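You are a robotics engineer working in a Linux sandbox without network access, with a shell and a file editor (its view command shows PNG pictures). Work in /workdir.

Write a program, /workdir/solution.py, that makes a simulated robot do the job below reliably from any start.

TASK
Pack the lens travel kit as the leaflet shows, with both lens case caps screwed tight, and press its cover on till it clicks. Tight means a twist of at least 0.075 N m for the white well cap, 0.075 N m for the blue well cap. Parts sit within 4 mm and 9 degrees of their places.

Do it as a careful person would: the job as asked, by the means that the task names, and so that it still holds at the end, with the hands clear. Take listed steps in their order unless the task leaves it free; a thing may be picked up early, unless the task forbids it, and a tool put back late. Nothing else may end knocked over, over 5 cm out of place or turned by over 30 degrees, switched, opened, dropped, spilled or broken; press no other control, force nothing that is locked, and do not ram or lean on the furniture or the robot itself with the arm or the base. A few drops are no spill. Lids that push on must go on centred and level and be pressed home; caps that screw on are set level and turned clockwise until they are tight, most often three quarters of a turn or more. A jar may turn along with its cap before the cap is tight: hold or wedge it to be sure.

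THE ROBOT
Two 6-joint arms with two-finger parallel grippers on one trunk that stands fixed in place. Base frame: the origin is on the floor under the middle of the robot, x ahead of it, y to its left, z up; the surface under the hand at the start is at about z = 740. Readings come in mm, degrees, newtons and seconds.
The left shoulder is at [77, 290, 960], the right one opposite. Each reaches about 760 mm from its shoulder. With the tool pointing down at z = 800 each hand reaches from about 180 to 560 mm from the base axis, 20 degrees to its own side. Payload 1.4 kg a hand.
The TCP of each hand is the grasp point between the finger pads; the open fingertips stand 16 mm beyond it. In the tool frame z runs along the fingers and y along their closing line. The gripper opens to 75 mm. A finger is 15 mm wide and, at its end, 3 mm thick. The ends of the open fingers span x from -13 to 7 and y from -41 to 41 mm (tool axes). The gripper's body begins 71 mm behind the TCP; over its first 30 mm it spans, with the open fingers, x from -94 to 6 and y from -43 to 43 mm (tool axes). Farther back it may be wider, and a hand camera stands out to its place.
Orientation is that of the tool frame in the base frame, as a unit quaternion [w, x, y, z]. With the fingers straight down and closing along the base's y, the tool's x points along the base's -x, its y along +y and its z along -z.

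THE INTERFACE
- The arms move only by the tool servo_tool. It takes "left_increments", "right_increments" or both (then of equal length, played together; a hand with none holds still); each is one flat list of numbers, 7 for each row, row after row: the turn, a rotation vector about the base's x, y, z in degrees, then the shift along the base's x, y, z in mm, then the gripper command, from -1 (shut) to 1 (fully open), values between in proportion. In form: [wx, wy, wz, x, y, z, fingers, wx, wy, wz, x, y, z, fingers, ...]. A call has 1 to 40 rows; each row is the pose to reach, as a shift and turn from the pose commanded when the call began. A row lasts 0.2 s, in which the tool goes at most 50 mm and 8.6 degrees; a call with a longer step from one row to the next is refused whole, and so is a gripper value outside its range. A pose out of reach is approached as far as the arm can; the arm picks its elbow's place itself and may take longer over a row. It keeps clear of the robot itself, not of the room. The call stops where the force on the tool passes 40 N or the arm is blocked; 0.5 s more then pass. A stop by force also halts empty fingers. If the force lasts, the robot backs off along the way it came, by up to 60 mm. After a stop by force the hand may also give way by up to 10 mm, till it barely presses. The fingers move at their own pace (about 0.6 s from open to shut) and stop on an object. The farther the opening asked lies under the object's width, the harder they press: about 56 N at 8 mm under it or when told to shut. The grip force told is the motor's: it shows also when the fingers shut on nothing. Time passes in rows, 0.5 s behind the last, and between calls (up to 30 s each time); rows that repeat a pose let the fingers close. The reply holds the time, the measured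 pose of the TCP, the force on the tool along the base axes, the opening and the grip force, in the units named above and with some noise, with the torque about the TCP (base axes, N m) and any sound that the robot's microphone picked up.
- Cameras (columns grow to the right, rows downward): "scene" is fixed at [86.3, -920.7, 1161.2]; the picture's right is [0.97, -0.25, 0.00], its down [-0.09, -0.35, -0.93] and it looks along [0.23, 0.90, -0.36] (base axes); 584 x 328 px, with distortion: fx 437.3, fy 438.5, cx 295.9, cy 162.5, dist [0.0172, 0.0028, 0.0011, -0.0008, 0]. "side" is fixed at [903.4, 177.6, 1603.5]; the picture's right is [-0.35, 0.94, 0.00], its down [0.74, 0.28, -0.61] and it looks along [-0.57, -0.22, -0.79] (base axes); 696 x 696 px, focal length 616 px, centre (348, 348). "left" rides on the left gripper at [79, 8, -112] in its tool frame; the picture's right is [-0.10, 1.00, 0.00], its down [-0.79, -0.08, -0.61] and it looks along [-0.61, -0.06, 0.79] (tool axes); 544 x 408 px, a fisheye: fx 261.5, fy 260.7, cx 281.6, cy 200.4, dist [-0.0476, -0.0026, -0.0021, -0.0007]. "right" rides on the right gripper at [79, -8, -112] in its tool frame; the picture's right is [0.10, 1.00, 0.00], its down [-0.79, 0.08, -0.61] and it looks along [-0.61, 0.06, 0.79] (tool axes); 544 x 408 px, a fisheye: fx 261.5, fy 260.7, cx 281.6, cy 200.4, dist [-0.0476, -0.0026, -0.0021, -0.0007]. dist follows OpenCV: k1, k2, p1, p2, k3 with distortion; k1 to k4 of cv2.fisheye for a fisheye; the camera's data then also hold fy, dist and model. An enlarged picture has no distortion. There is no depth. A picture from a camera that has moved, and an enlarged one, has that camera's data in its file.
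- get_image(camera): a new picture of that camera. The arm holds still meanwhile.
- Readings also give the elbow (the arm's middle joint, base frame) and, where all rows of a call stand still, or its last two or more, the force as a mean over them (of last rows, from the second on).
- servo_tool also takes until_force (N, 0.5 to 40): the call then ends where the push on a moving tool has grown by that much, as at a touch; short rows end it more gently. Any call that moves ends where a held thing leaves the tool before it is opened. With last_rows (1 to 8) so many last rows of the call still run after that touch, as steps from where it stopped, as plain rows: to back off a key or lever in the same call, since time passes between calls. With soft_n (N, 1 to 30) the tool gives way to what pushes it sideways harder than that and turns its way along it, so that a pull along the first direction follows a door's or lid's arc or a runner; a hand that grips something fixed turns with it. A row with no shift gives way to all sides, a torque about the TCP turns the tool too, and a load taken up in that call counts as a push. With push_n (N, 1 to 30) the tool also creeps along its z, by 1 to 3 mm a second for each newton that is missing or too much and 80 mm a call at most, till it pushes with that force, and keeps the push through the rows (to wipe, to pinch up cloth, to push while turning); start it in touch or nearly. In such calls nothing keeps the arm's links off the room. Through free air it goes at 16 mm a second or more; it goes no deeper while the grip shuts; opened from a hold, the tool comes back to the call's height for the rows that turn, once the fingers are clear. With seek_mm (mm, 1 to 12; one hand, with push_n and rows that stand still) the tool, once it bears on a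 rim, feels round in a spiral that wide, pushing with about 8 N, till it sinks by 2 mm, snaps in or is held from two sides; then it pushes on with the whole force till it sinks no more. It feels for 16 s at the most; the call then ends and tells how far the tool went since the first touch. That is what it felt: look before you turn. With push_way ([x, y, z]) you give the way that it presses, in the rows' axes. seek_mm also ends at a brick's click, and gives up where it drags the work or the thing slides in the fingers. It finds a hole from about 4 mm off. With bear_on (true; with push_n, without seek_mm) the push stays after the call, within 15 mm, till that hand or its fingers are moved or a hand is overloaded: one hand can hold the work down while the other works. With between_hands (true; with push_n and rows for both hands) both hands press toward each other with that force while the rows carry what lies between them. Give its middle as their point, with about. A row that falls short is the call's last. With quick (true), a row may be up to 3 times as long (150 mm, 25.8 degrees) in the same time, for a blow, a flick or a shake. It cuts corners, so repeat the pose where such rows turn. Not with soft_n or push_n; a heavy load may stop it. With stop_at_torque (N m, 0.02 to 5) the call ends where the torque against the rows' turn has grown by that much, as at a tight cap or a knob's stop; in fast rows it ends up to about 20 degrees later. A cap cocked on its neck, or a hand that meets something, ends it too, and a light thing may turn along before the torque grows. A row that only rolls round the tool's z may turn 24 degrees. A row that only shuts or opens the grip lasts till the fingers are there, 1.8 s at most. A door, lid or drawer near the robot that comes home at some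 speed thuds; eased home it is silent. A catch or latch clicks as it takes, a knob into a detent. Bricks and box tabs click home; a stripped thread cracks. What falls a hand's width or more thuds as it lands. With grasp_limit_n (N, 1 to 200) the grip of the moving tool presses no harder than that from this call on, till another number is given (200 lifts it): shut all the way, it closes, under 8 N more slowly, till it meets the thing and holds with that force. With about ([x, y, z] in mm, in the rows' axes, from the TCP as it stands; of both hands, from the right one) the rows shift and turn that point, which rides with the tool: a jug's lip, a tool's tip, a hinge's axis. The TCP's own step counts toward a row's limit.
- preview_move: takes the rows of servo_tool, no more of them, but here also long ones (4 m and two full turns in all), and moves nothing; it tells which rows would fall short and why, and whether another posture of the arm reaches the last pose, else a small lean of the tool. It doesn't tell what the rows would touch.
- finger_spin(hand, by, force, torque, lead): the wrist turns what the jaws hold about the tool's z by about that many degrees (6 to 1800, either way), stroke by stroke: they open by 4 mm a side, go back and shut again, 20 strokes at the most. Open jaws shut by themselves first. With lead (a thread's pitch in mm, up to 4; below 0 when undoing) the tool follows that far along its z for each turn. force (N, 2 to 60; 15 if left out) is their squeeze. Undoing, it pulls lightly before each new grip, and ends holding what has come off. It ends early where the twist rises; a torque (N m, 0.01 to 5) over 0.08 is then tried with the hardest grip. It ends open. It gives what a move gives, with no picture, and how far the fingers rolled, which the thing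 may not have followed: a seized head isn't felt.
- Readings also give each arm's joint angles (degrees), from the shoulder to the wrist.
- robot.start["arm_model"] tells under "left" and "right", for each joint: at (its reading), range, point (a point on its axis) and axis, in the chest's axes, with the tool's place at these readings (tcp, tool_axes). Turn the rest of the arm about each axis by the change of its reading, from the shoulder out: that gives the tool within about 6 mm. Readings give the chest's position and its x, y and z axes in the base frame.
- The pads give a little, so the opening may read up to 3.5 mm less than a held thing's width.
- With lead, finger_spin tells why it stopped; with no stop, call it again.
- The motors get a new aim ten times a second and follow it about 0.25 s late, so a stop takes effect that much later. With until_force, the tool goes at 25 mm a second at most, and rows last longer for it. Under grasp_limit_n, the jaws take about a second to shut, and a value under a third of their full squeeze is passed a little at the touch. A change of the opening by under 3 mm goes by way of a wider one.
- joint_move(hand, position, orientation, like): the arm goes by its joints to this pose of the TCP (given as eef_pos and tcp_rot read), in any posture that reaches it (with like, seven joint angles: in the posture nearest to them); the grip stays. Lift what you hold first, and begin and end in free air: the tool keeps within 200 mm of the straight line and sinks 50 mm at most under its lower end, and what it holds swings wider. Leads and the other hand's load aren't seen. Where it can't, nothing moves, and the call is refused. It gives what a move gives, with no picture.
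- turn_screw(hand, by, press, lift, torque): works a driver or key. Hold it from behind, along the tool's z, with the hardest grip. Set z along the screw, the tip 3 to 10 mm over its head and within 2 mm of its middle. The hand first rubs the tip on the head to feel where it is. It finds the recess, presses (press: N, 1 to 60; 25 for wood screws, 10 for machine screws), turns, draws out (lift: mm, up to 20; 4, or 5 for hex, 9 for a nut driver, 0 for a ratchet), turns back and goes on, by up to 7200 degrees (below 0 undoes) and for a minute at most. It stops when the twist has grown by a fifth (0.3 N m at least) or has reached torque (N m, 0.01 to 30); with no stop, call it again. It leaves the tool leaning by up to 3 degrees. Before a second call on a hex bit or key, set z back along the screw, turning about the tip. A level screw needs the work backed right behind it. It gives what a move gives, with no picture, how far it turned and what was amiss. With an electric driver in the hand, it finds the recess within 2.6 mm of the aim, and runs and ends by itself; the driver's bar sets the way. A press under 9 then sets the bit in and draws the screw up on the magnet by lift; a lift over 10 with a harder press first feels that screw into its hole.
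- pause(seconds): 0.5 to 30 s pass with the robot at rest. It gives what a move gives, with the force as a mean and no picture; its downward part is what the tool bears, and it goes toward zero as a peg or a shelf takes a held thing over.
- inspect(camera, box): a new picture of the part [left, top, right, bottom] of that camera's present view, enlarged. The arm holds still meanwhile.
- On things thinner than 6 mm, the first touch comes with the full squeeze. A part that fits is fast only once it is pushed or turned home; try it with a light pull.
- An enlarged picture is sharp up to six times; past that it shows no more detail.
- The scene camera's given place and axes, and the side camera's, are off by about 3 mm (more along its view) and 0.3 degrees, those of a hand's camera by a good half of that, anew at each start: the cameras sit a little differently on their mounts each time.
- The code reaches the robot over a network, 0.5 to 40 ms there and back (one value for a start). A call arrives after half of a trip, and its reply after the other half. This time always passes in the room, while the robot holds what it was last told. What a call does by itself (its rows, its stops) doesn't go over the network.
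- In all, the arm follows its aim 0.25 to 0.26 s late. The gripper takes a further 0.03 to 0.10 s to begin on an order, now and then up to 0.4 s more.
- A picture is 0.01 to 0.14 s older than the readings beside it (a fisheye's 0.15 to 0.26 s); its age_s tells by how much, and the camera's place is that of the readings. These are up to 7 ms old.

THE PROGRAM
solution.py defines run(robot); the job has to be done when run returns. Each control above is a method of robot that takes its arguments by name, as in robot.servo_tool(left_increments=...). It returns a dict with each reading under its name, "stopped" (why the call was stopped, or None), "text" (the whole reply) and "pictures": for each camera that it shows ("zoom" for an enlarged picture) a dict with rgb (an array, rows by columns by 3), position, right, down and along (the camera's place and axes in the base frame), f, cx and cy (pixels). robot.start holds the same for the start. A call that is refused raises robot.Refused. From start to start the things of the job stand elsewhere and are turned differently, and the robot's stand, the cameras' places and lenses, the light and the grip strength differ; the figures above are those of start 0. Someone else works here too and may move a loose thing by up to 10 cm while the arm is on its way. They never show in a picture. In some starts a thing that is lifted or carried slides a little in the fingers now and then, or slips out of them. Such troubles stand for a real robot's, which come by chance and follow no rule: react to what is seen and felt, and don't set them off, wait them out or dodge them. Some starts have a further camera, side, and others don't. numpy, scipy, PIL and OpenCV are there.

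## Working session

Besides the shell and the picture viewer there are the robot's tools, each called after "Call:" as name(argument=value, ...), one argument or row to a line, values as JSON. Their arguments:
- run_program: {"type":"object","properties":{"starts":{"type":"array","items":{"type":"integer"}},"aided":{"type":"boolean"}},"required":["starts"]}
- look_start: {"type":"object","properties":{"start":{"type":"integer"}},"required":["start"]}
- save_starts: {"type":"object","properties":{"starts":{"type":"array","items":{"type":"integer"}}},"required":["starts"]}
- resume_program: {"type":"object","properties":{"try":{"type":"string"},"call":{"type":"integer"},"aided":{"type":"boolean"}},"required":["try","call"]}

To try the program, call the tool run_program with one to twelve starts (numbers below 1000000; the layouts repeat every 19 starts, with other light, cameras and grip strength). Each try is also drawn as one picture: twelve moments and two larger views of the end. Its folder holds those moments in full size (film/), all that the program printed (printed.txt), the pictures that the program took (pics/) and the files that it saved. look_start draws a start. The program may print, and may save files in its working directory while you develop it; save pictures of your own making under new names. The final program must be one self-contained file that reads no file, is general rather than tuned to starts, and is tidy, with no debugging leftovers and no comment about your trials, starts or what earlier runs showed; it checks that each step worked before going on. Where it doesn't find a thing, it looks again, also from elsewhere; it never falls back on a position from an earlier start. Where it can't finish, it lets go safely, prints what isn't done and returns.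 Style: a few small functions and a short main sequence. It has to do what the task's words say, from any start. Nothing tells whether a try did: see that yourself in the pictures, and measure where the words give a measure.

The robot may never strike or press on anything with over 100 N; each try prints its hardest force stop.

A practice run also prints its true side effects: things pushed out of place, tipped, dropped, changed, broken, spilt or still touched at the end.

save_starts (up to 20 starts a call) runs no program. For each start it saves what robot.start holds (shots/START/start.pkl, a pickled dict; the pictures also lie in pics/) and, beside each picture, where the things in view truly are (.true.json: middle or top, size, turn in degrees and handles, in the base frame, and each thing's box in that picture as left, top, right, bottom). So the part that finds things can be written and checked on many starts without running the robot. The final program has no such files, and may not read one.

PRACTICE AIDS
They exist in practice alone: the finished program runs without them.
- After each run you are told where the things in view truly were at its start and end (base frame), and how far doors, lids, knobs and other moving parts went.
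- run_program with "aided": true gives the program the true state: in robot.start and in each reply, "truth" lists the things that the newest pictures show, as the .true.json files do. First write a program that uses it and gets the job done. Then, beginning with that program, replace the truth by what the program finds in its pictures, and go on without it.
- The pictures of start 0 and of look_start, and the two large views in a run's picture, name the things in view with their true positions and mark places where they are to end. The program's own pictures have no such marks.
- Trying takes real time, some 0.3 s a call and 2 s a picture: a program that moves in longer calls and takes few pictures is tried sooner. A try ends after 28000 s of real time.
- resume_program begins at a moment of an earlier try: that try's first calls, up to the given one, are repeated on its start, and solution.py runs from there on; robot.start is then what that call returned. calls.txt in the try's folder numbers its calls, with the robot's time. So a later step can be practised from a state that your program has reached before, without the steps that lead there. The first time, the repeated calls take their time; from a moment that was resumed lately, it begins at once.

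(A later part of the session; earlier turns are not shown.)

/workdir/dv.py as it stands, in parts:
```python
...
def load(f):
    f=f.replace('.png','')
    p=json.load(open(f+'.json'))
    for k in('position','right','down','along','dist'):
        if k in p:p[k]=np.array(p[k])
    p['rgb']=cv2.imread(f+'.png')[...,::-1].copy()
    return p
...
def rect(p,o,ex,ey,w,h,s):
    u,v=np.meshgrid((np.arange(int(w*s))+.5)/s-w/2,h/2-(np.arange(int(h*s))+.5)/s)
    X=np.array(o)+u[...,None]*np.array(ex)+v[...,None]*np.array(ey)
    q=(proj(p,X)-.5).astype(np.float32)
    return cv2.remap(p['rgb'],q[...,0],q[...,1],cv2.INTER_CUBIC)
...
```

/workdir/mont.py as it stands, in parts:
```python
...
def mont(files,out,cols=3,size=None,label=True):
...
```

```bash
cd /workdir && cat src/p3_vision.py src/p4_hand.py
```

```text
# ---------------------------------------------------------------- seeing

class View:
    """An undistorted picture from a hand's camera, with the arm's readings at that time."""

    def __init__(self, hand, picture):
        self.hand, self.q, self.play, self.gap = hand, hand.q, hand.play, hand.gap
        self.raw, self.f = picture['rgb'], picture['f']
        self.centre = np.array([picture['cx'], picture['cy']]) - 0.5
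        self.refresh()

    def refresh(self):
        """Takes over the hand's newest calibration and white balance."""
        self.tool = self.hand.pose_at(self.q, self.play)
        self.pose = self.tool @ self.hand.camera
        self.rgb = cv2.GaussianBlur(np.float32(self.raw / self.hand.white), (0, 0), 0.8)
        self.hide([])

    def project(self, points):
        c = apply(inv(self.pose), points)
        return np.float32(np.clip(c[..., :2] / np.maximum(c[..., 2:], 1), -9, 9) * self.f + self.centre)

    def rays(self, pixels):
        flat = (pixels - self.centre) / self.f
        return flat @ self.pose[:3, :2].T + self.pose[:3, 2]

    def draw(self, image, points, value):
        cv2.fillConvexPoly(image, np.int32(cv2.convexHull(self.project(points)) * 8), value, shift=3)

    def hide(self, solids):
        """Marks where the fingers and these solids may be in the way."""
        self.free = np.ones(self.rgb.shape[:2], np.uint8)
        for points in [apply(self.tool, s) for s in finger_solids(self.gap)] + solids:
            if apply(inv(self.pose), points)[:, 2].min() > 5:
                self.draw(self.free, points, 0)
        self.free = cv2.erode(self.free, None, iterations=1 + int(self.f / 150), borderValue=0)


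def sample(image, pixels, mode=cv2.INTER_LINEAR):
    flat = np.float32(pixels).reshape(len(pixels), -1, 2)
    values = cv2.remap(image, flat, None, mode, borderMode=cv2.BORDER_REPLICATE)
    return values.reshape(pixels.shape[:-1] + image.shape[2:])


def likeness(rgb, paint):
    """How well colours match a paint, from 0 to 1, and how much of its hue they hold."""
    hue, saturation, value = cv2.split(cv2.cvtColor(rgb, cv2.COLOR_RGB2HSV))
    off = abs((hue - HUES[paint] + 180) % 360 - 180)
    chroma = saturation * value
    return ramp(off, 22, 11) * ramp(saturation, 0.17, 0.33) * ramp(chroma, 0.02, 0.05), chroma * ramp(off, 50, 0)


def outline(view, solids, T):
    """Points of the thing at pose T where one paint visibly ends, their normals in the picture, and that paint."""
    labels = np.zeros(view.free.shape, np.uint8)
    points, normals, owners = [], [], []
    for corners, paint in solids:
        view.draw(labels, apply(T, corners), PAINTS.index(paint))
        pixels = view.project(apply(T, corners))
        hull = cv2.convexHull(pixels, returnPoints=False)[:, 0]
        loop = np.r_[hull, hull[0]]
        sides = np.diff(pixels[loop], axis=0)
        run = np.r_[0, np.cumsum(norm(sides) + 1e-6)]
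        count = int(np.clip(run[-1] / 3, 8, 120))
        along = (np.arange(count) + 0.5) * run[-1] / count
        points.append(np.array([np.interp(along, run, c) for c in corners[loop].T]).T)
        normals.append(unit(sides[np.searchsorted(run, along) - 1, ::-1]) * [1, -1])
        owners.append(np.full(count, PAINTS.index(paint)))
    points, normals, owners = map(np.concatenate, (points, normals, owners))
    pixels = view.project(apply(T, points))
    inner, outer = (sample(labels, pixels + d * normals, cv2.INTER_NEAREST) for d in (-1.2, 2))
    keep = (inner == owners) & (outer != inner) & (sample(view.free, pixels, cv2.INTER_NEAREST) > 0)
    normals[outer > inner] *= -1
    return points[keep], normals[keep], np.maximum(inner, outer)[keep]


def edge_strength(view, pixels, normals, step, paint):
    """How strongly the paint ends at these pixels, going along the normals."""
    def colour(d):
        return sample(view.rgb, pixels + d * normals)
    if paint not in HUES:
        rise = colour(step).min(-1) - colour(-step).min(-1)
        return {'dark': rise, 'white': -rise, 'clear': abs(rise)}[paint]
    drop = likeness(colour(-step), paint)[1] - likeness(colour(step), paint)[1]
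    return drop * likeness(colour(-step - 1.5), paint)[0] * (1 - likeness(colour(step + 3), paint)[0])


def trace(view, solids, T, reach):
    """Finds the edges within reach of the outline. Each gives a plane through the camera that its point lies on.

    Returns rows of: the point, the plane's normal and offset, a pixel's size there, and whether there is an edge.
    """
    points, normals, paints = outline(view, solids, T)
    rows = [np.zeros((0, 9))]
    for paint in set(paints):
        X, n = points[paints == paint], normals[paints == paint]
        pixels = view.project(apply(T, X))
        size = np.maximum(apply(inv(view.pose) @ T, X)[:, 2], 30) / view.f
        half = np.maximum(reach / size, 2.5)[:, None, None]
        line = np.linspace(-1, 1, 25)
        strength = edge_strength(view, pixels[:, None] + half * line[:, None] * n[:, None], n[:, None],
                                 np.maximum(half / 12, 0.9), PAINTS[paint])
        best = np.clip((strength * (1 - 0.4 * line ** 2)).argmax(1), 1, 23)
        a, b, c = (strength[np.arange(len(X)), best + k] for k in (-1, 0, 1))
        peak = line[best] + np.clip((c - a) / np.maximum(4 * b - 2 * a - 2 * c, 1e-9), -1, 1) / 12
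        edge = pixels + (peak * half.ravel())[:, None] * n
        plane = unit(np.cross(view.rays(edge), view.rays(edge + n[:, ::-1] * [1, -1])))
        found = b > max(0.012, (0.12 if PAINTS[paint] in HUES else 0.25) * np.percentile(b, 80))
        rows.append(np.c_[X, plane, plane @ view.pose[:3, 3], size, found])
    return np.vstack(rows)


Fit = collections.namedtuple('Fit', 'pose support count covariance')


def fit(views, solids, guess, spread, reach=5):
    """Moves a thing from its guessed pose, known to within spread, till its outline lies on the pictures' edges."""
    T, bias = guess, 0
    prior = np.diag(1 / np.r_[spread, 0.3] ** 2)
    for span in np.geomspace(reach, 0.7, 7):
        rows = np.vstack([trace(view, solids, T, span) for view in views])
        X, plane, offset, size = np.split(rows[rows[:, 8] > 0, :8], [3, 6, 7], axis=1)
        if len(X) < 12:
            return Fit(guess, 0, 0, np.eye(6) * 1e4)
        noise = np.hypot(0.3 * size[:, 0], 0.06)
        for _ in range(4):
            P = apply(T, X)
            miss = (offset - bias * size)[:, 0] - (P * plane).sum(1)
            scale = noise * max(1, 2 * np.median(abs(miss) / noise))
            weight = min(1, 30 * len(views) / len(X)) / (scale + miss ** 2 / scale / 2) ** 2
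            J = np.c_[np.radians(np.cross(P - T[:3, 3], plane)), plane, size]
            H = J.T * weight @ J + prior
            step = np.linalg.solve(H, J.T @ (weight * miss) + prior @ np.r_[change(T, guess), -bias])
            T, bias = changed(T, step[:6]), bias + step[6]
    count = int((abs(miss) < 3 * noise + 0.2).sum())
    return Fit(T, count / len(rows), count, np.linalg.inv(H)[:6, :6])


def match_kit(view, guess, reach, yaws, scales=(1,)):
    """The best match, and its score, of the kit's print within reach of the guess."""
    def grid(margin):
        x, y = np.meshgrid(np.arange(-101 - margin, 102 + margin, 2), np.arange(-71 - margin, 72 + margin, 2))
        return np.dstack([x, y, 0 * x])

    def detail(image):
        return cv2.GaussianBlur(image, (0, 0), 1.2) - cv2.GaussianBlur(image, (0, 0), 5)

    pattern = np.ones((72, 102), np.float32)
    for corners, _ in KIT_PRINT:
        cv2.fillConvexPoly(pattern, cv2.convexHull(np.int32((corners[:, :2] + [101, 71]) * 4)), 0, shift=3)
    pattern, grey, field, matches = detail(pattern), view.rgb.min(-1), grid(reach), []
    for yaw, scale in itertools.product(yaws, scales):
        T = shift(*(scale - 1) * (guess - view.pose)[:3, 3]) @ guess @ turn(z=yaw)
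        scores = cv2.matchTemplate(detail(sample(grey, view.project(apply(T, field)))), pattern, cv2.TM_CCOEFF_NORMED)
        _, score, _, (i, j) = cv2.minMaxLoc(scores)
        matches.append((score, T @ shift(2 * i - reach, 2 * j - reach)))
    return max(matches, key=lambda match: match[0])


def paint_share(views, part, T):
    """The share of the part's painted faces, at pose T, that show that paint in these pictures."""
    matches = []
    for view in views:
        mask = np.zeros_like(view.free)
        for corners, paint in part.solids:
            view.draw(mask, apply(T, corners), int(paint == part.paint))
        colours = view.rgb[cv2.erode(mask, None) & view.free > 0]
        if len(colours) and part.paint in HUES:
            matches.append(likeness(colours[None], part.paint)[0].mean())
        elif len(colours):
            grey, light = colours.min(1), np.percentile(colours, 80)
            lettered = ramp((grey < 0.6 * light).mean(), 0, 0.02)
            matches.append(lettered * ((grey > 0.5 * light) & (grey > 0.85 * colours.max(1))).mean())
    return np.mean(matches) if matches else 0


def paint_spots(views, paint, height, middle, reach):
    """The places at this height, within reach of middle, where the pictures agree on a small patch of a paint."""
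    x, y = np.meshgrid(*(np.arange(m - r, m + r, 2.5) for m, r in zip(middle, reach)))
    field, votes, voters = np.dstack([x, y, 0 * x + height]), 0, 0.3
    for view in views:
        pixels = view.project(field)
        if paint in HUES:
            seen = sample(likeness(view.rgb, paint)[0], pixels)
            patch = cv2.GaussianBlur(seen, (0, 0), 2) - cv2.GaussianBlur(seen, (0, 0), 12)
        else:
            seen = cv2.medianBlur(sample(np.log(view.rgb.min(-1) + 0.02), pixels), 5)
            patch = cv2.morphologyEx(seen, cv2.MORPH_TOPHAT, np.ones((17, 17)))
            patch = cv2.GaussianBlur(ramp(patch, 0.05, 0.25), (0, 0), 3)
            patch -= cv2.GaussianBlur(patch, (0, 0), 8)
        weight = sample(view.free, pixels, cv2.INTER_NEAREST) * ramp(norm(field - view.pose[:3, 3]), 650, 300)
        votes, voters = votes + weight * patch, voters + weight
    score = votes / voters
    peaks = (score == cv2.dilate(score, np.ones((11, 11)))) & (score > 0.07)
    return field[peaks][np.argsort(-score[peaks])]


def views_of(views, point, count=4):
    """The nearest of the pictures that show this point."""
    showing = [view for view in views if sample(view.free, view.project([point]), cv2.INTER_NEAREST)[0]]
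    return sorted(showing, key=lambda view: norm(view.pose[:3, 3] - point))[:count]


def stand(views, part, guess, reach=6):
    """Fits a part that rests on the table, a tray or a rack near the guess; gives a score and its pose."""
    seen = fit(views, part.solids, guess, [0.3, 0.3, 15, reach, reach, 2], reach)
    share = paint_share(views, part, seen.pose) if seen.support > 0.3 else 0
    return seen.support * ramp(share, 0.05, 0.25 if part.solids is MIRROR else 0.55), seen.pose


def search(views, part, middle=(510, -30), reach=(370, 620)):
    """All the places where these pictures show such a part, the surest first, with their scores."""
    level = TRAY + 2 if part.racked else (TABLE + TRAY) / 2
    yaws = (0,) if part.turns is ROUND else range(0, 360, 20) if part.solids is CASE else range(-180, 0, 30)
    finds = []
    for spot in paint_spots(views, part.paint, level + part.core[2], middle, reach)[:10]:
        near = views_of(views, spot)
        guesses = [shift(*spot) @ turn(z=yaw) @ shift(*-part.core) for yaw in yaws]
        guesses.sort(key=lambda T: -sum(trace(view, part.solids, T, 3)[:, 8].sum() for view in near))
        finds.append(max((stand(near, part, T) for T in guesses[:3]), key=lambda find: find[0]))
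    return sorted(finds, key=lambda find: -find[0])


# ---------------------------------------------------------------- moving

class Hand:
    """One arm with its gripper and camera. Its poses are true ones, as far as the arm's errors are known."""

    def __init__(self, robot, side):
        self.robot, self.side, self.sign = robot, side, 1 if side == 'left' else -1
        self.base = np.array([60.0, 300 * self.sign, 960])
        self.errors, self.white = ERROR_MEAN, np.full(3, 170.0)
        self.q, self.play = np.zeros(6), 0
        self.note(robot.start)
        self.command, self.opening = self.reading, self.gap
        self.lens = robot.start['pictures'][side]
        self.mount, self.pictures = inv(self.reading) @ camera_pose(self.lens), 0
        self.mount_error = np.eye(4)

    def note(self, reply):
        w, x, y, z = reply[self.side + '_tcp_rot']
        self.reading = pose(Rotation.from_quat([x, y, z, w]).as_matrix(), reply[self.side + '_eef_pos'])
        q = joints(self.base, self.reading)
        self.play = np.clip(self.play + (q[0] - self.q[0]) / 0.15, -1, 1)
        self.q, self.gap, self.reply = q, reply[self.side + '_finger_gap'], reply

    def pose_at(self, q, play):
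        return true_pose(self.base, q, play, self.errors)

    @property
    def pose(self):
        return self.pose_at(self.q, self.play)

    @property
    def camera(self):
        return self.mount_error @ self.mount

    def reading_for(self, T):
        reading = T
        for _ in range(3):
            q = joints(self.base, reading)
            reading = T @ inv(self.pose_at(q, self.play)) @ forward(self.base, q)
        return reading

    def reaches(self, T):
        q = joints(self.base, self.reading_for(T))
        return bool(np.all((JOINT_LOW < q) & (q < JOINT_HIGH)))

    def eased(self, T):
        """T, with the tool leaning outwards as far as the arm needs to reach it."""
        swing = math.radians(joints(self.base, T)[0])
        leaning = (changed(T, [a * math.sin(swing), -a * math.cos(swing), 0, 0, 0, 0]) for a in range(0, 80, 2))
        return next(filter(self.reaches, leaning), T)

    def send(self, commands, **options):
        """Plays these commanded poses; tells why the arm stopped, if it did."""
        for i in range(0, len(commands), 40):
            rows = [[*change(self.command, T), self.opening / 37.5 - 1] for T in commands[i:i + 40]]
            self.note(self.robot.servo_tool(**{self.side + '_increments': np.ravel(rows).tolist()}, **options))
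            if self.reply['stopped'] or 'out of reach' in self.reply['text']:
                self.command = self.reading
                return self.reply['stopped'] or 'out of reach'
            self.command = commands[i:i + 40][-1]
        return None

    def path(self, commands, step):
        """Rows that lead straight through these commanded poses, with the wrist turning the way that it can."""
        rows = []
        for A, B in zip([self.command] + commands, commands):
            qa, qb = joints(self.base, A), joints(self.base, B)
            d = abs(qb - qa)
            turning = np.hypot(d[0] + d[5], abs((qb - qa)[1:4].sum()) + d[4])
            count = math.ceil(max(norm(change(A, B)[3:]) / step, turning / 8.3, 1e-6))
            for t in np.arange(1, count + 1) / count:
                rows.append(pose(forward(self.base, qa + t * (qb - qa))[:3, :3], (A + t * (B - A))[:3, 3]))
        return rows

    def move(self, *poses, step=35):
        why = self.send(self.path([self.reading_for(self.eased(T)) for T in poses], step))
        if why:
            raise Trouble(f'the {self.side} arm was stopped: {why}')

    def grip(self, opening, force=200):
        self.opening = float(np.clip(opening, 0, 75))
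        self.send([self.command] * 2, grasp_limit_n=force)

    def rest(self):
        self.note(self.robot.pause(seconds=0.5))

    def look(self, points=None):
        """A picture of the room about these points, or a wide one."""
        box = [110, 40, 454, 70]
        if points is not None:
            c = apply(inv(self.pose @ self.camera), points)
            flat = np.clip(c[:, :2] / np.maximum(c[:, 2:], 1), -1.6, 1.6)
            middle, half = (flat.min(0) + flat.max(0)) / 2, np.clip(np.ptp(flat, axis=0).max() / 2, 0.18, 1.1)
            (left, top), (right, bottom) = fisheye(self.lens, middle + [[-half, 0], [half, 0]])
            row, left = int(np.clip((top + bottom) / 2, 10, 398)), int(np.clip(left, 0, 500))
            box = [left, row - 10, int(np.clip(right, left + 40, 544)), row + 10]
        picture = self.robot.inspect(camera=self.side, box=box)['pictures']['zoom']
        self.pictures += 1
        self.mount = changed(self.mount, change(self.mount, inv(self.reading) @ camera_pose(picture)) / self.pictures)
        self.q = joints(self.base, camera_pose(picture) @ inv(self.mount))
        return View(self, picture)

    def sight_fingers(self, views):
        """Learns how the camera sits on the gripper, from pictures that show the open fingers."""
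        for view in views:
            view.pose = self.mount
            view.free[:] = 0
            view.free[:int(view.project([6, 0, -22])[1])] = 1
        fingers = [(solid, 'dark') for solid in finger_solids(75)]
        self.mount_error = inv(fit(views, fingers, np.eye(4), [0.01, 0.01, 0.01, 1.5, 1.5, 2]).pose)


def camera_pose(picture):
    axes = np.array([picture['right'], picture['down'], picture['along']]).T
    return pose(Rotation.from_matrix(axes).as_matrix(), picture['position'])


def fisheye(lens, flat):
    """The pixels that a fisheye lens gives to points on the plane at unit depth."""
    angle = np.arctan(norm(flat))[:, None]
    bent = angle * (1 + angle ** [2, 4, 6, 8] @ np.array(lens['dist']))[:, None]
    return unit(flat) * bent * [lens['f'], lens['fy']] + [lens['cx'], lens['cy']]


class Kit:
    """The kit's base. Each sight of it tells where it is and refines the arms' errors, by a Kalman filter."""

    def __init__(self, hands, T):
        self.hands = hands
        self.state = np.r_[ERROR_MEAN, ERROR_MEAN, T[:2, 3], heading(T)]
        self.covariance = np.diag(np.r_[ERROR_SPREAD, ERROR_SPREAD, 50, 50, 20] ** 2)

    @staticmethod
    def pose_of(state):
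        return shift(state[-3], state[-2], PLATE) @ turn(z=state[-1])

    @property
    def pose(self):
        return self.pose_of(self.state)

    def corners(self):
        return apply(self.pose, block((215, 155, 0)))

    def sight(self, view):
        """The kit's pose as this picture shows it, or None."""
        seen = fit([view], KIT_PRINT, self.pose, [3, 3, 3, 20, 20, 20], reach=3)
        if seen.support < 0.7:
            guess = match_kit(view, self.pose, 40, (-6, -3, 0, 3, 6), (0.94, 1, 1.06))[1]
            seen = max(seen, fit([view], KIT_PRINT, guess, [5, 5, 5, 30, 30, 30]), key=lambda f: f.count)
        if seen.support < 0.6 or seen.count < 120:
            return None
        self.update(view, seen)
        before = view.pose
        view.pose = self.pose @ inv(seen.pose) @ before
        view.tool = view.pose @ inv(view.hand.camera)
        return seen

    def whiteness(self, view):
        """The colour of the white top in a picture that has sighted the kit."""
        spots = apply(self.pose, [[x, y, 0] for x in (-98, -54, -5, 70, 98) for y in (-26, -6, 28, 68)])
        return np.percentile(sample(view.raw, view.project(spots)), 70, axis=0)

    def update(self, view, seen):
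        hand, in_tool = view.hand, inv(view.tool) @ seen.pose
        first = 23 * self.hands.index(hand)

        def miss(state):
            return change(self.pose_of(state), true_pose(hand.base, view.q, view.play, state[first:first + 23]) @ in_tool)

        now = miss(self.state)
        H = np.zeros((6, len(self.state)))
        for i in [*range(first, first + 23), -3, -2, -1]:
            H[:, i] = (now - miss(self.state + 0.01 * np.eye(len(self.state))[i])) / 0.01
        noise = seen.covariance + np.diag(np.repeat([0.08, 0.4], 3) ** 2 + (0.02 * now) ** 2)
        if now @ np.linalg.solve(H @ self.covariance @ H.T + noise, now) > 25:
            self.covariance[-3:, -3:] += np.diag(now[[3, 4, 2]] ** 2 + 1) * 10
        gain = self.covariance @ H.T @ np.linalg.inv(H @ self.covariance @ H.T + noise)
        self.state, self.covariance = self.state + gain @ now, self.covariance - gain @ H @ self.covariance
        for hand, errors in zip(self.hands, self.state[:46].reshape(2, 23)):
            hand.errors = errors
```

```bash
cd /workdir; cat exp_common.py; cat e7.py
```

```text
import pickle
np.set_printoptions(precision=2,suppress=True,linewidth=170)
SHOTS=[]
def keep(tag,v,**k):
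    SHOTS.append(dict(tag=tag,raw=v.raw,f=v.f,centre=v.centre,pose=v.pose,tool=v.tool,gap=v.gap,side=v.hand.side,white=v.hand.white,**k)); return v
def station(hand,x,y,z,roll=0,tilt=0,yaw=0):
    az=math.degrees(math.atan2(y-hand.base[1],x-hand.base[0]))
    return shift(x,y,z)@turn(z=az)@turn(roll,-tilt)@turn(z=yaw)@DOWN
def xpark(h):
    h.move(shift(z=max(0,930-h.pose[2,3]))@h.pose,shift(270,400*h.sign,950)@DOWN,step=45)
def xcal(robot):
    H=[Hand(robot,s) for s in('left','right')]
    t=[t for t in robot.start['truth'] if 'base' in t['name']][0]
    K=shift(*t['centre'][:2],764)@turn(z=t['yaw'])
    kit=Kit(H,K)
    for h in H: xpark(h)
    for h in H:
        V=[];W=[]
        for dx,dy,z,r,tl,y in [(-90,60,900,0,0,-40),(-30,0,880,12,20,30),(-20,20,900,-12,30,-80),(-40,20,880,0,10,85)]:
            h.move(station(h,K[0,3]+dx,K[1,3]+dy*h.sign,z,r,tl,y));h.rest()
            V.append(h.look(kit.corners()));W.append(h.look())
        h.sight_fingers(W);print('mount',h.mount_error[:3,3])
        for v in V:
            v.refresh();f=kit.sight(v)
            if f is not None:
                h.white=np.percentile(sample(v.raw,v.project(apply(kit.pose,[[x,y,0] for x in(-54,-5,70) for y in(-26,-6,28)]))),70,axis=0)
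        xwatch(h,kit)
    G=kit.pose@inv(K)
    things=[(t['name'],G@shift(*t['centre'][:2],t['centre'][2]-t['size'][2]/2)@turn(z=t['yaw'])) for t in robot.start['truth']]
    return H,kit,G,things
def ball(p,r): return np.asarray(p)+r*np.r_[np.eye(3),-np.eye(3)]
class Rec:
    def __init__(s,robot): s.r=robot; s.start=robot.start; s.Refused=robot.Refused; s.log=[]; s.tag=None
    def __getattr__(s,name):
        def call(**k):
            r=getattr(s.r,name)(**k)
            s.log.append((name,k,{a:({c:{d:e for d,e in p.items() if d!='rgb'} for c,p in b.items()} if a=='pictures' else b) for a,b in r.items()},s.tag))
            extra=[l for l in r['text'].split('\n') if not l.startswith(('time','left_','right_','chest','left joints allow','right joints allow'))]
            if extra and name not in('inspect','get_image'): print('   TEXT',len(s.log),name,extra)
            return r
        return call
def run(robot):
    robot=Rec(robot)
    try: experiment(robot); print('\n'*3000)
    except Exception:
        import traceback; print(traceback.format_exc()[-600:]); print('\n'*3000)
    pickle.dump(SHOTS,open('shots.pkl','wb')); pickle.dump(robot.log,open('log.pkl','wb'))
def xwatch(h,kit):
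    c=kit.pose[:3,3];p=np.array([300,c[1]+330*h.sign,900])
    T=shift(*p)@turn(z=math.degrees(math.atan2(c[1]-p[1],c[0]-p[0])))@turn(y=-35)@DOWN
    h.move(shift(z=max(0,900-h.pose[2,3]))@h.pose,T,step=45)
def xsync(h):
    if norm(change(h.command,h.reading))>12: raise Trouble('desync %s'%change(h.command,h.reading))
def around(solids,T,m=8):
    P=apply(T,np.vstack([c for c,_ in solids]));return (P[:,None]+ball([0,0,0],m)).reshape(-1,3)
def xpick(h,name,solids,P,g,w,force=200):
    h.opening=min(75,w+16);T=P@g
    h.move(shift(z=max(0,900-h.pose[2,3]))@h.pose,shift(z=900-T[2,3])@T,shift(z=50)@T);h.rest();xsync(h)
    v=h.look(around(solids,P,12));f=fit([v],solids,P,[.5,.5,8,6,6,.5],6);P=f.pose;T=P@g;keep(name+' pre',v,P=P)
    h.move(shift(z=-2)@T,step=12);h.grip(0,force);T=h.pose;held=inv(T)@P
    h.move(shift(z=30)@T,step=8);h.move(shift(z=900-T[2,3])@T);h.rest()
    v=h.look(around(solids,h.pose@held));f2=fit([v],solids,h.pose@held,[2,2,3,2,2,1.5],4);keep(name+' lift',v,P=f2.pose)
    print(name,'pre %.2f lift %.2f'%(f.support,f2.support),change(h.pose@held,f2.pose),'gap',h.gap,h.reply[h.side+'_grasp_force'])
    return inv(h.pose)@f2.pose
def xhover(h,o,kit,name,solids,held,seat,z=12):
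    T=kit.pose@seat@inv(held)
    h.move(shift(z=900-T[2,3])@T,shift(z=z)@T) if h.pose[2,3]>880 else h.move(shift(z=z)@T)
    h.rest();xsync(h);V=[]
    for a in(h,o):
        k=a.look(kit.corners());k.hide([apply(h.pose@held,c) for c,_ in solids]);f=kit.sight(k);v=a.look(around(solids,h.pose@held))
        if f: v.pose,v.tool=k.pose,k.tool
        V.append(v)
    V[1].hide([apply(V[0].tool,c) for c in finger_solids(h.gap)])
    P=V[0].tool@held;f1=fit(V[:1],solids,P,[2,2,2,2,2,1.5],4);f2=fit(V,solids,P,[2,2,2,2,2,1.5],4)
    keep(name+' own',V[0],P=f2.pose);keep(name+' other',V[1],P=f2.pose)
    print(' hover %.2f %.2f'%(f1.support,f2.support),'two-prior',change(P,f2.pose),'one-two',change(f2.pose,f1.pose),'local',change(h.pose,V[0].tool)[3:])
    return inv(h.pose)@f2.pose
def trials(h,kit,held,seat,depth,plan):
    K=kit.pose@seat
    rel=lambda:change(np.eye(4),inv(K)@h.pose@held)
    for mode,dx,dy in plan:
        T=K@shift(dx,dy)@inv(held)
        h.move(shift(z=10)@T,step=10);h.move(shift(z=1)@T,step=4);xsync(h);a=rel();t0=h.reply['time'];c=h.command
        if mode=='plain': h.send(h.path([shift(z=-14)@c],2))
        if mode=='wig': h.send([shift(r*math.cos(k*1.26),r*math.sin(k*1.26),-min(3+k*.6,13))@c for k in range(25) for r in [min(1+k*.3,6)]]+[shift(z=-13)@c]*2)
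        if mode=='seek': h.send([c]*3,push_n=8,seek_mm=5);print('     after seek',change(c,h.reading),h.reply['stopped']);h.command=h.reading
        print('  ',mode,dx,dy,'at',a[3:],'->',rel(),'t %.1f'%(h.reply['time']-t0))
        h.move(shift(z=12)@K@inv(held),step=6)
        if mode=='seek': print('     resync',change(h.command,h.reading));h.command=shift(z=2.5)@h.reading
def finish(h,kit,held,seat,depth):
    T=kit.pose@seat@inv(held);h.move(shift(z=1)@T,step=4);c=h.command
    h.send([shift(r*math.cos(k*1.26),r*math.sin(k*1.26),-min(3+k*.6,13))@c for k in range(20) for r in [min(1+k*.3,5)]])
    h.move(shift(z=-depth-6)@T,step=4);print('  final',change(np.eye(4),inv(kit.pose@seat)@h.pose@held))
    h.grip(h.gap+7);h.move(shift(z=30)@h.pose,step=10)
def experiment(robot):
    (L,R),kit,G,things=xcal(robot)
    get=lambda n:[T for m,T in things if n in m][0]
    PL=[('plain',0,0)]*3+[('plain',0,2),('plain',0,-2),('wig',0,0),('wig',0,2),('wig',0,-2),('wig',2,3.5),('wig',-2,-3.5),('seek',0,2.5)]
    for name,h,o,solids,P,zg,w,seat,angles in [
        ('blister',L,R,blister('blue'),get('blue lens'),49,7,shift(-30,-36),(0,180)),
        ('mirror',R,L,MIRROR,get('mirror'),66,5,shift(42,16),(0,180)),
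        ('wipes',R,L,WIPES,G@shift(233,-300,740)@turn(z=11),59,12,shift(30,-10),(0,180)),
        ('wand',R,L,WAND,get('wand'),42,12,shift(86,16),(90,270)),
        ('tube',R,L,TUBE,get('tube'),68,14,shift(86,52),(90,270)),
        ('bottle',R,L,bottle('green'),shift(*get('saline')[:3,3])@turn(z=180),68,19,shift(-33,48),(0,180))]:
        g=min([shift(z=zg)@turn(z=a)@DOWN for a in angles],key=lambda g:abs(joints(h.base,P@g)[5]))
        seat=min([seat,seat@turn(z=180)],key=lambda s:abs(joints(h.base,kit.pose@s@g)[5]))
        if name=='mirror': xwatch(L,kit)
        held=xpick(h,name,solids,P,g,w)
        held=xhover(h,o,kit,name,solids,held,seat)
        trials(h,kit,held,seat,18,PL)
        held=xhover(h,o,kit,name,solids,held,seat);print('  kit',kit.state[-3:])
        finish(h,kit,held,seat,18)
    xpark(R)
```

View /workdir/start0/pics/000_side.png

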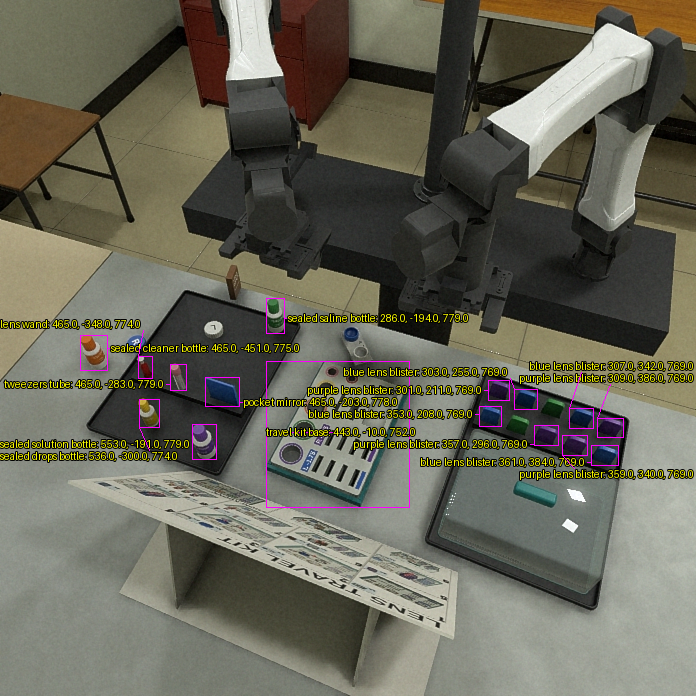

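```bash
cd /workdir && cat off.py t4.py; ls runs | tr '\n' ' '; ls runs/013_start0; cat start0/pics/000_side.true.json 2>/dev/null | head -60; ls shots/0 shots/0/pics
```

```text
# offline helpers
from dv import *
import time,sys,os
for _f in sorted(glob.glob('/workdir/src/p[0-9]_*.py')): exec(compile(open(_f).read(),_f,'exec'))
class Fake:
    def __init__(s,start): s.start=start
    def inspect(s,**k): return {'pictures':{'zoom':s.pic}}
def survey_views(st):
    L=pickle.load(open(f'/workdir/runs/009_start{st}/log.pkl','rb'))
    rb=Fake(pickle.load(open(f'/workdir/shots/{st}/start.pkl','rb')))
    H={s:Hand(rb,s) for s in('left','right')}; W=[];Z=[]
    for s,r,p,k in L:
        H[s].note(r); rb.pic=p; W.append(H[s].look())
        if k: rb.pic=k; Z.append(H[s].look())
    return list(H.values()),W,Z
def show(view,items,scale=1):
    im=cv2.resize(np.uint8(np.clip(view.raw/view.hand.white*215,0,255)),None,fx=scale,fy=scale,interpolation=cv2.INTER_CUBIC)
    for c in cv2.findContours(view.free,cv2.RETR_LIST,cv2.CHAIN_APPROX_SIMPLE)[0]: cv2.polylines(im,[np.int32(c*scale)],True,(255,140,0),1)
    for solids,T in items:
        X=outline(view,solids,T)[0]
        for u in (view.project(apply(T,X))+.5)*scale-.5: cv2.circle(im,(int(round(u[0])),int(round(u[1]))),1 if scale>1 else 0,(255,0,0) if solids is KIT_PRINT else (0,255,0),-1)
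    return im
def sheet(ims,f,cols=4,size=None):
    if size: ims=[cv2.resize(i,(size,size*i.shape[0]//i.shape[1]),interpolation=cv2.INTER_AREA) for i in ims]
    ims=list(ims)+[ims[0]*0]*(-len(ims)%cols)
    save(f,np.vstack([np.hstack(ims[i:i+cols]) for i in range(0,len(ims),cols)]))
class _H: pass
def shot_view(s):
    h=_H();h.q=None;h.play=0;h.gap=s['gap'];h.white=s['white'];h.mount=inv(s['tool'])@s['pose'];h.pose_at=lambda *a:s['tool'];h.side=s['side']
    return View(h,dict(rgb=s['raw'],f=s['f'],cx=s['centre'][0]+.5,cy=s['centre'][1]+.5))
def tri(V,U):
    A=np.zeros((3,3));b=np.zeros(3)
    for v,u in zip(V,U):
        if u is None: continue
        d=unit(v.rays(np.array(u,float)));P=np.eye(3)-np.outer(d,d);A+=P;b+=P@v.pose[:3,3]
    return np.linalg.solve(A,b)
def plan_view(v,T,w,h,s):
    x,y=np.meshgrid((np.arange(int(w*s))+.5)/s-w/2,h/2-(np.arange(int(h*s))+.5)/s)
    return np.uint8(np.clip(sample(v.raw,v.project(apply(T,np.dstack([x,y,0*x]))))/v.hand.white*215,0,255))
def scatter(x,y,r,size=400,ry=None,txt=''):
    ry=ry or r;im=np.full((size,size,3),255,np.uint8)
    for t in np.linspace(0,size-1,9).astype(int): im[t]=225;im[:,t]=225
    im[size//2]=150;im[:,size//2]=150
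    for a,b in zip(x,y): cv2.circle(im,(int((a/r+1)*size/2),int((1-b/ry)*size/2)),2,(200,0,0),-1)
    cv2.putText(im,'%s +-%g,%g'%(txt,r,ry),(4,14),0,.5,(0,0,0));return im
def read_pose(r, side):
    w, x, y, z = r[side + '_tcp_rot']
    return pose(Rotation.from_quat([x, y, z, w]).as_matrix(), r[side + '_eef_pos'])
from off import *
def prep(st):
    H,W,Z=survey_views(st)
    kit=Kit(H,match_kit(W[7],shift(430,30,PLATE),200,range(0,360,5))[1])
    for v in [W[7]]+Z[::-1]:
        v.refresh();f=kit.sight(v)
        if f and f.count>600: v.hand.white=kit.whiteness(v)
    for v in W: v.refresh()
    t=[t for t in truth(st) if 'base' in t['name']][0];G=kit.pose@inv(shift(*t['centre'][:2],764)@turn(z=t['yaw']))
    return kit,W,[(t['name'],G@shift(*t['centre'][:2],t['centre'][2]-t['size'][2]/2)@turn(z=t['yaw'])) for t in truth(st)]
if __name__=='__main__':
  for st in map(int,sys.argv[1:]):
    kit,W,TR=prep(st);done=set();t0=time.time();print('==',st)
    for p in leaflet_parts():
        if p.name in done: continue
        done.add(p.name);F=search(W,p);n=4 if 'blister' in p.name else 1;o=[]
        for sc,T in F[:n]:
            nm,U=min(TR,key=lambda t:norm(t[1][:3,3]-T[:3,3]));d=change(U,T)
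            o.append('%.2f '%sc+(str(d[2+(p.turns is ROUND):].round().astype(int)) if norm(d[3:])<15 else 'at%s'%np.r_[T[:3,3],heading(T)].round().astype(int)))
        print(p.name[:9],*o,'| next',['%.2f'%f[0] for f in F[n:n+1]],end='; ')
    print(time.time()-t0)
002_start1 003_start0 005_start0 005_start3 005_start6 006_start0 007_start0 008_start0 009_start11 009_start13 009_start14 009_start16 009_start2 009_start4 009_start5 009_start9 010_start0 011_start0 012_start0 013_start0 calls.txt
film
film.png
log.pkl
pics
printed.txt
shots.pkl
solution.py
shots/0:
pics
start.pkl

shots/0/pics:
000_left.json
000_left.png
000_left.true.json
000_right.json
000_right.png
000_right.true.json
000_scene.json
000_scene.png
000_scene.true.json
000_side.json
000_side.png
000_side.true.json
```

```bash
cd /workdir && ls shots/*/pics/000_side.png | tr '\n' ' '; cat dv.py; cat mont.py
```

```text
shots/0/pics/000_side.png shots/1/pics/000_side.png shots/10/pics/000_side.png shots/100/pics/000_side.png shots/1001/pics/000_side.png shots/11/pics/000_side.png shots/12/pics/000_side.png shots/123456/pics/000_side.png shots/13/pics/000_side.png shots/14/pics/000_side.png shots/15/pics/000_side.png shots/16/pics/000_side.png shots/17/pics/000_side.png shots/18/pics/000_side.png shots/19/pics/000_side.png shots/2/pics/000_side.png shots/20/pics/000_side.png shots/21/pics/000_side.png shots/3/pics/000_side.png shots/38/pics/000_side.png shots/4/pics/000_side.png shots/5/pics/000_side.png shots/5000/pics/000_side.png shots/57/pics/000_side.png shots/6/pics/000_side.png shots/7/pics/000_side.png shots/8/pics/000_side.png shots/9/pics/000_side.png import json,cv2,numpy as np,pickle,glob
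from scipy.spatial.transform import Rotation as Rot
np.set_printoptions(precision=2,suppress=True,linewidth=170)
def load(f):
    f=f.replace('.png','')
    p=json.load(open(f+'.json'))
    for k in('position','right','down','along','dist'):
        if k in p:p[k]=np.array(p[k])
    p['rgb']=cv2.imread(f+'.png')[...,::-1].copy()
    return p
def proj(p,X):
    c=(np.asarray(X)-p['position'])@np.array([p['right'],p['down'],p['along']]).T
    return np.stack([p['f']*c[...,0]/c[...,2]+p['cx'],p.get('fy',p['f'])*c[...,1]/c[...,2]+p['cy']],-1)
def rect(p,o,ex,ey,w,h,s):
    u,v=np.meshgrid((np.arange(int(w*s))+.5)/s-w/2,h/2-(np.arange(int(h*s))+.5)/s)
    X=np.array(o)+u[...,None]*np.array(ex)+v[...,None]*np.array(ey)
    q=(proj(p,X)-.5).astype(np.float32)
    return cv2.remap(p['rgb'],q[...,0],q[...,1],cv2.INTER_CUBIC)
def grid(im,w,h,s,step=10):
    im=im.copy()
    for x in range(-int(w/2//step)*step,int(w/2)+1,step):
        u=int(round((x+w/2)*s-.5)); im[::3,min(max(u,0),im.shape[1]-1)]=(0,255,255); cv2.putText(im,str(x),(u+1,12),0,.4,(255,255,0))
    for y in range(-int(h/2//step)*step,int(h/2)+1,step):
        v=int(round((h/2-y)*s-.5)); im[min(max(v,0),im.shape[0]-1),::3]=(0,255,255); cv2.putText(im,str(y),(1,v-2),0,.4,(255,255,0))
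    return im
def save(f,im): cv2.imwrite(f,im[...,::-1] if im.ndim==3 else im)
def truth(s):
    T={}
    for f in glob.glob(f'/workdir/shots/{s%19}/pics/*.true.json'):
        for t in json.load(open(f))['things']: T[(t['name'],tuple(t['centre']))]=t
    return list(T.values())
def plot(series,f,w=1500,h=220):
    out=[]
    cols=[(255,0,0),(0,130,0),(0,0,255),(0,0,0),(200,0,200),(0,160,160)]
    for S in series:
        im=np.full((h,w,3),255,np.uint8); lo=min(np.min(s) for s in S);hi=max(np.max(s) for s in S)+1e-9
        for v in np.linspace(lo,hi,5):
            y=int(h-12-(v-lo)/(hi-lo)*(h-24)); im[y]=220; cv2.putText(im,'%.2f'%v,(0,y),0,.4,(0,0,0))
        for s,c in zip(S,cols):
            P=np.c_[50+np.arange(len(s))*(w-60)/max(len(s)-1,1),h-12-(np.array(s)-lo)/(hi-lo)*(h-24)].astype(np.int32)
            cv2.polylines(im,[P],False,c,1,cv2.LINE_AA)
            for p in P: cv2.circle(im,tuple(int(x) for x in p),2,c,-1)
        out.append(im)
    save(f,np.vstack(out))
import sys,cv2,numpy as np
def mont(files,out,cols=3,size=None,label=True):
    ims=[cv2.imread(f) if isinstance(f,str) else f for f in files]
    if size: ims=[cv2.resize(i,None,fx=size/i.shape[1],fy=size/i.shape[1],interpolation=cv2.INTER_AREA) for i in ims]
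    h=max(i.shape[0] for i in ims);w=max(i.shape[1] for i in ims)
    rows=(len(ims)+cols-1)//cols
    M=np.zeros((rows*h,cols*w,3),np.uint8)
    for k,i in enumerate(ims):
        y,x=k//cols*h,k%cols*w
        M[y:y+i.shape[0],x:x+i.shape[1]]=i
        if label and isinstance(files[k],str): cv2.putText(M,files[k].split('/')[-1][:-4],(x+3,y+14),0,0.5,(0,255,255),1)
    cv2.imwrite(out,M)
if __name__=='__main__':
    mont(sys.argv[4:],sys.argv[1],int(sys.argv[2]),int(sys.argv[3]) or None)
```

```bash
cd /workdir && cat > t5.py <<'E'
from dv import *
from mont import mont
import sys
ims=[]
for s in range(19):
    p=load(f'shots/{s}/pics/000_side')
    im=rect(p,(490,-20,750),(0,-1,0),(1,0,0),1240,760,0.4)
    im=np.uint8(np.clip((im/np.percentile(im,97))**0.8*240,0,255)).copy()
    for y in(300,-300):
        cv2.circle(im,(int((-20-y+620)*.4),int((490+380-60)*.4)),int(492*.4),(255,255,0),1)
    cv2.putText(im,str(s),(3,18),0,.7,(255,0,0),2);ims.append(im[...,::-1])
mont(ims,'tmp/lay.png',4)
E
python3 t5.py
```

```text
(no output)
```

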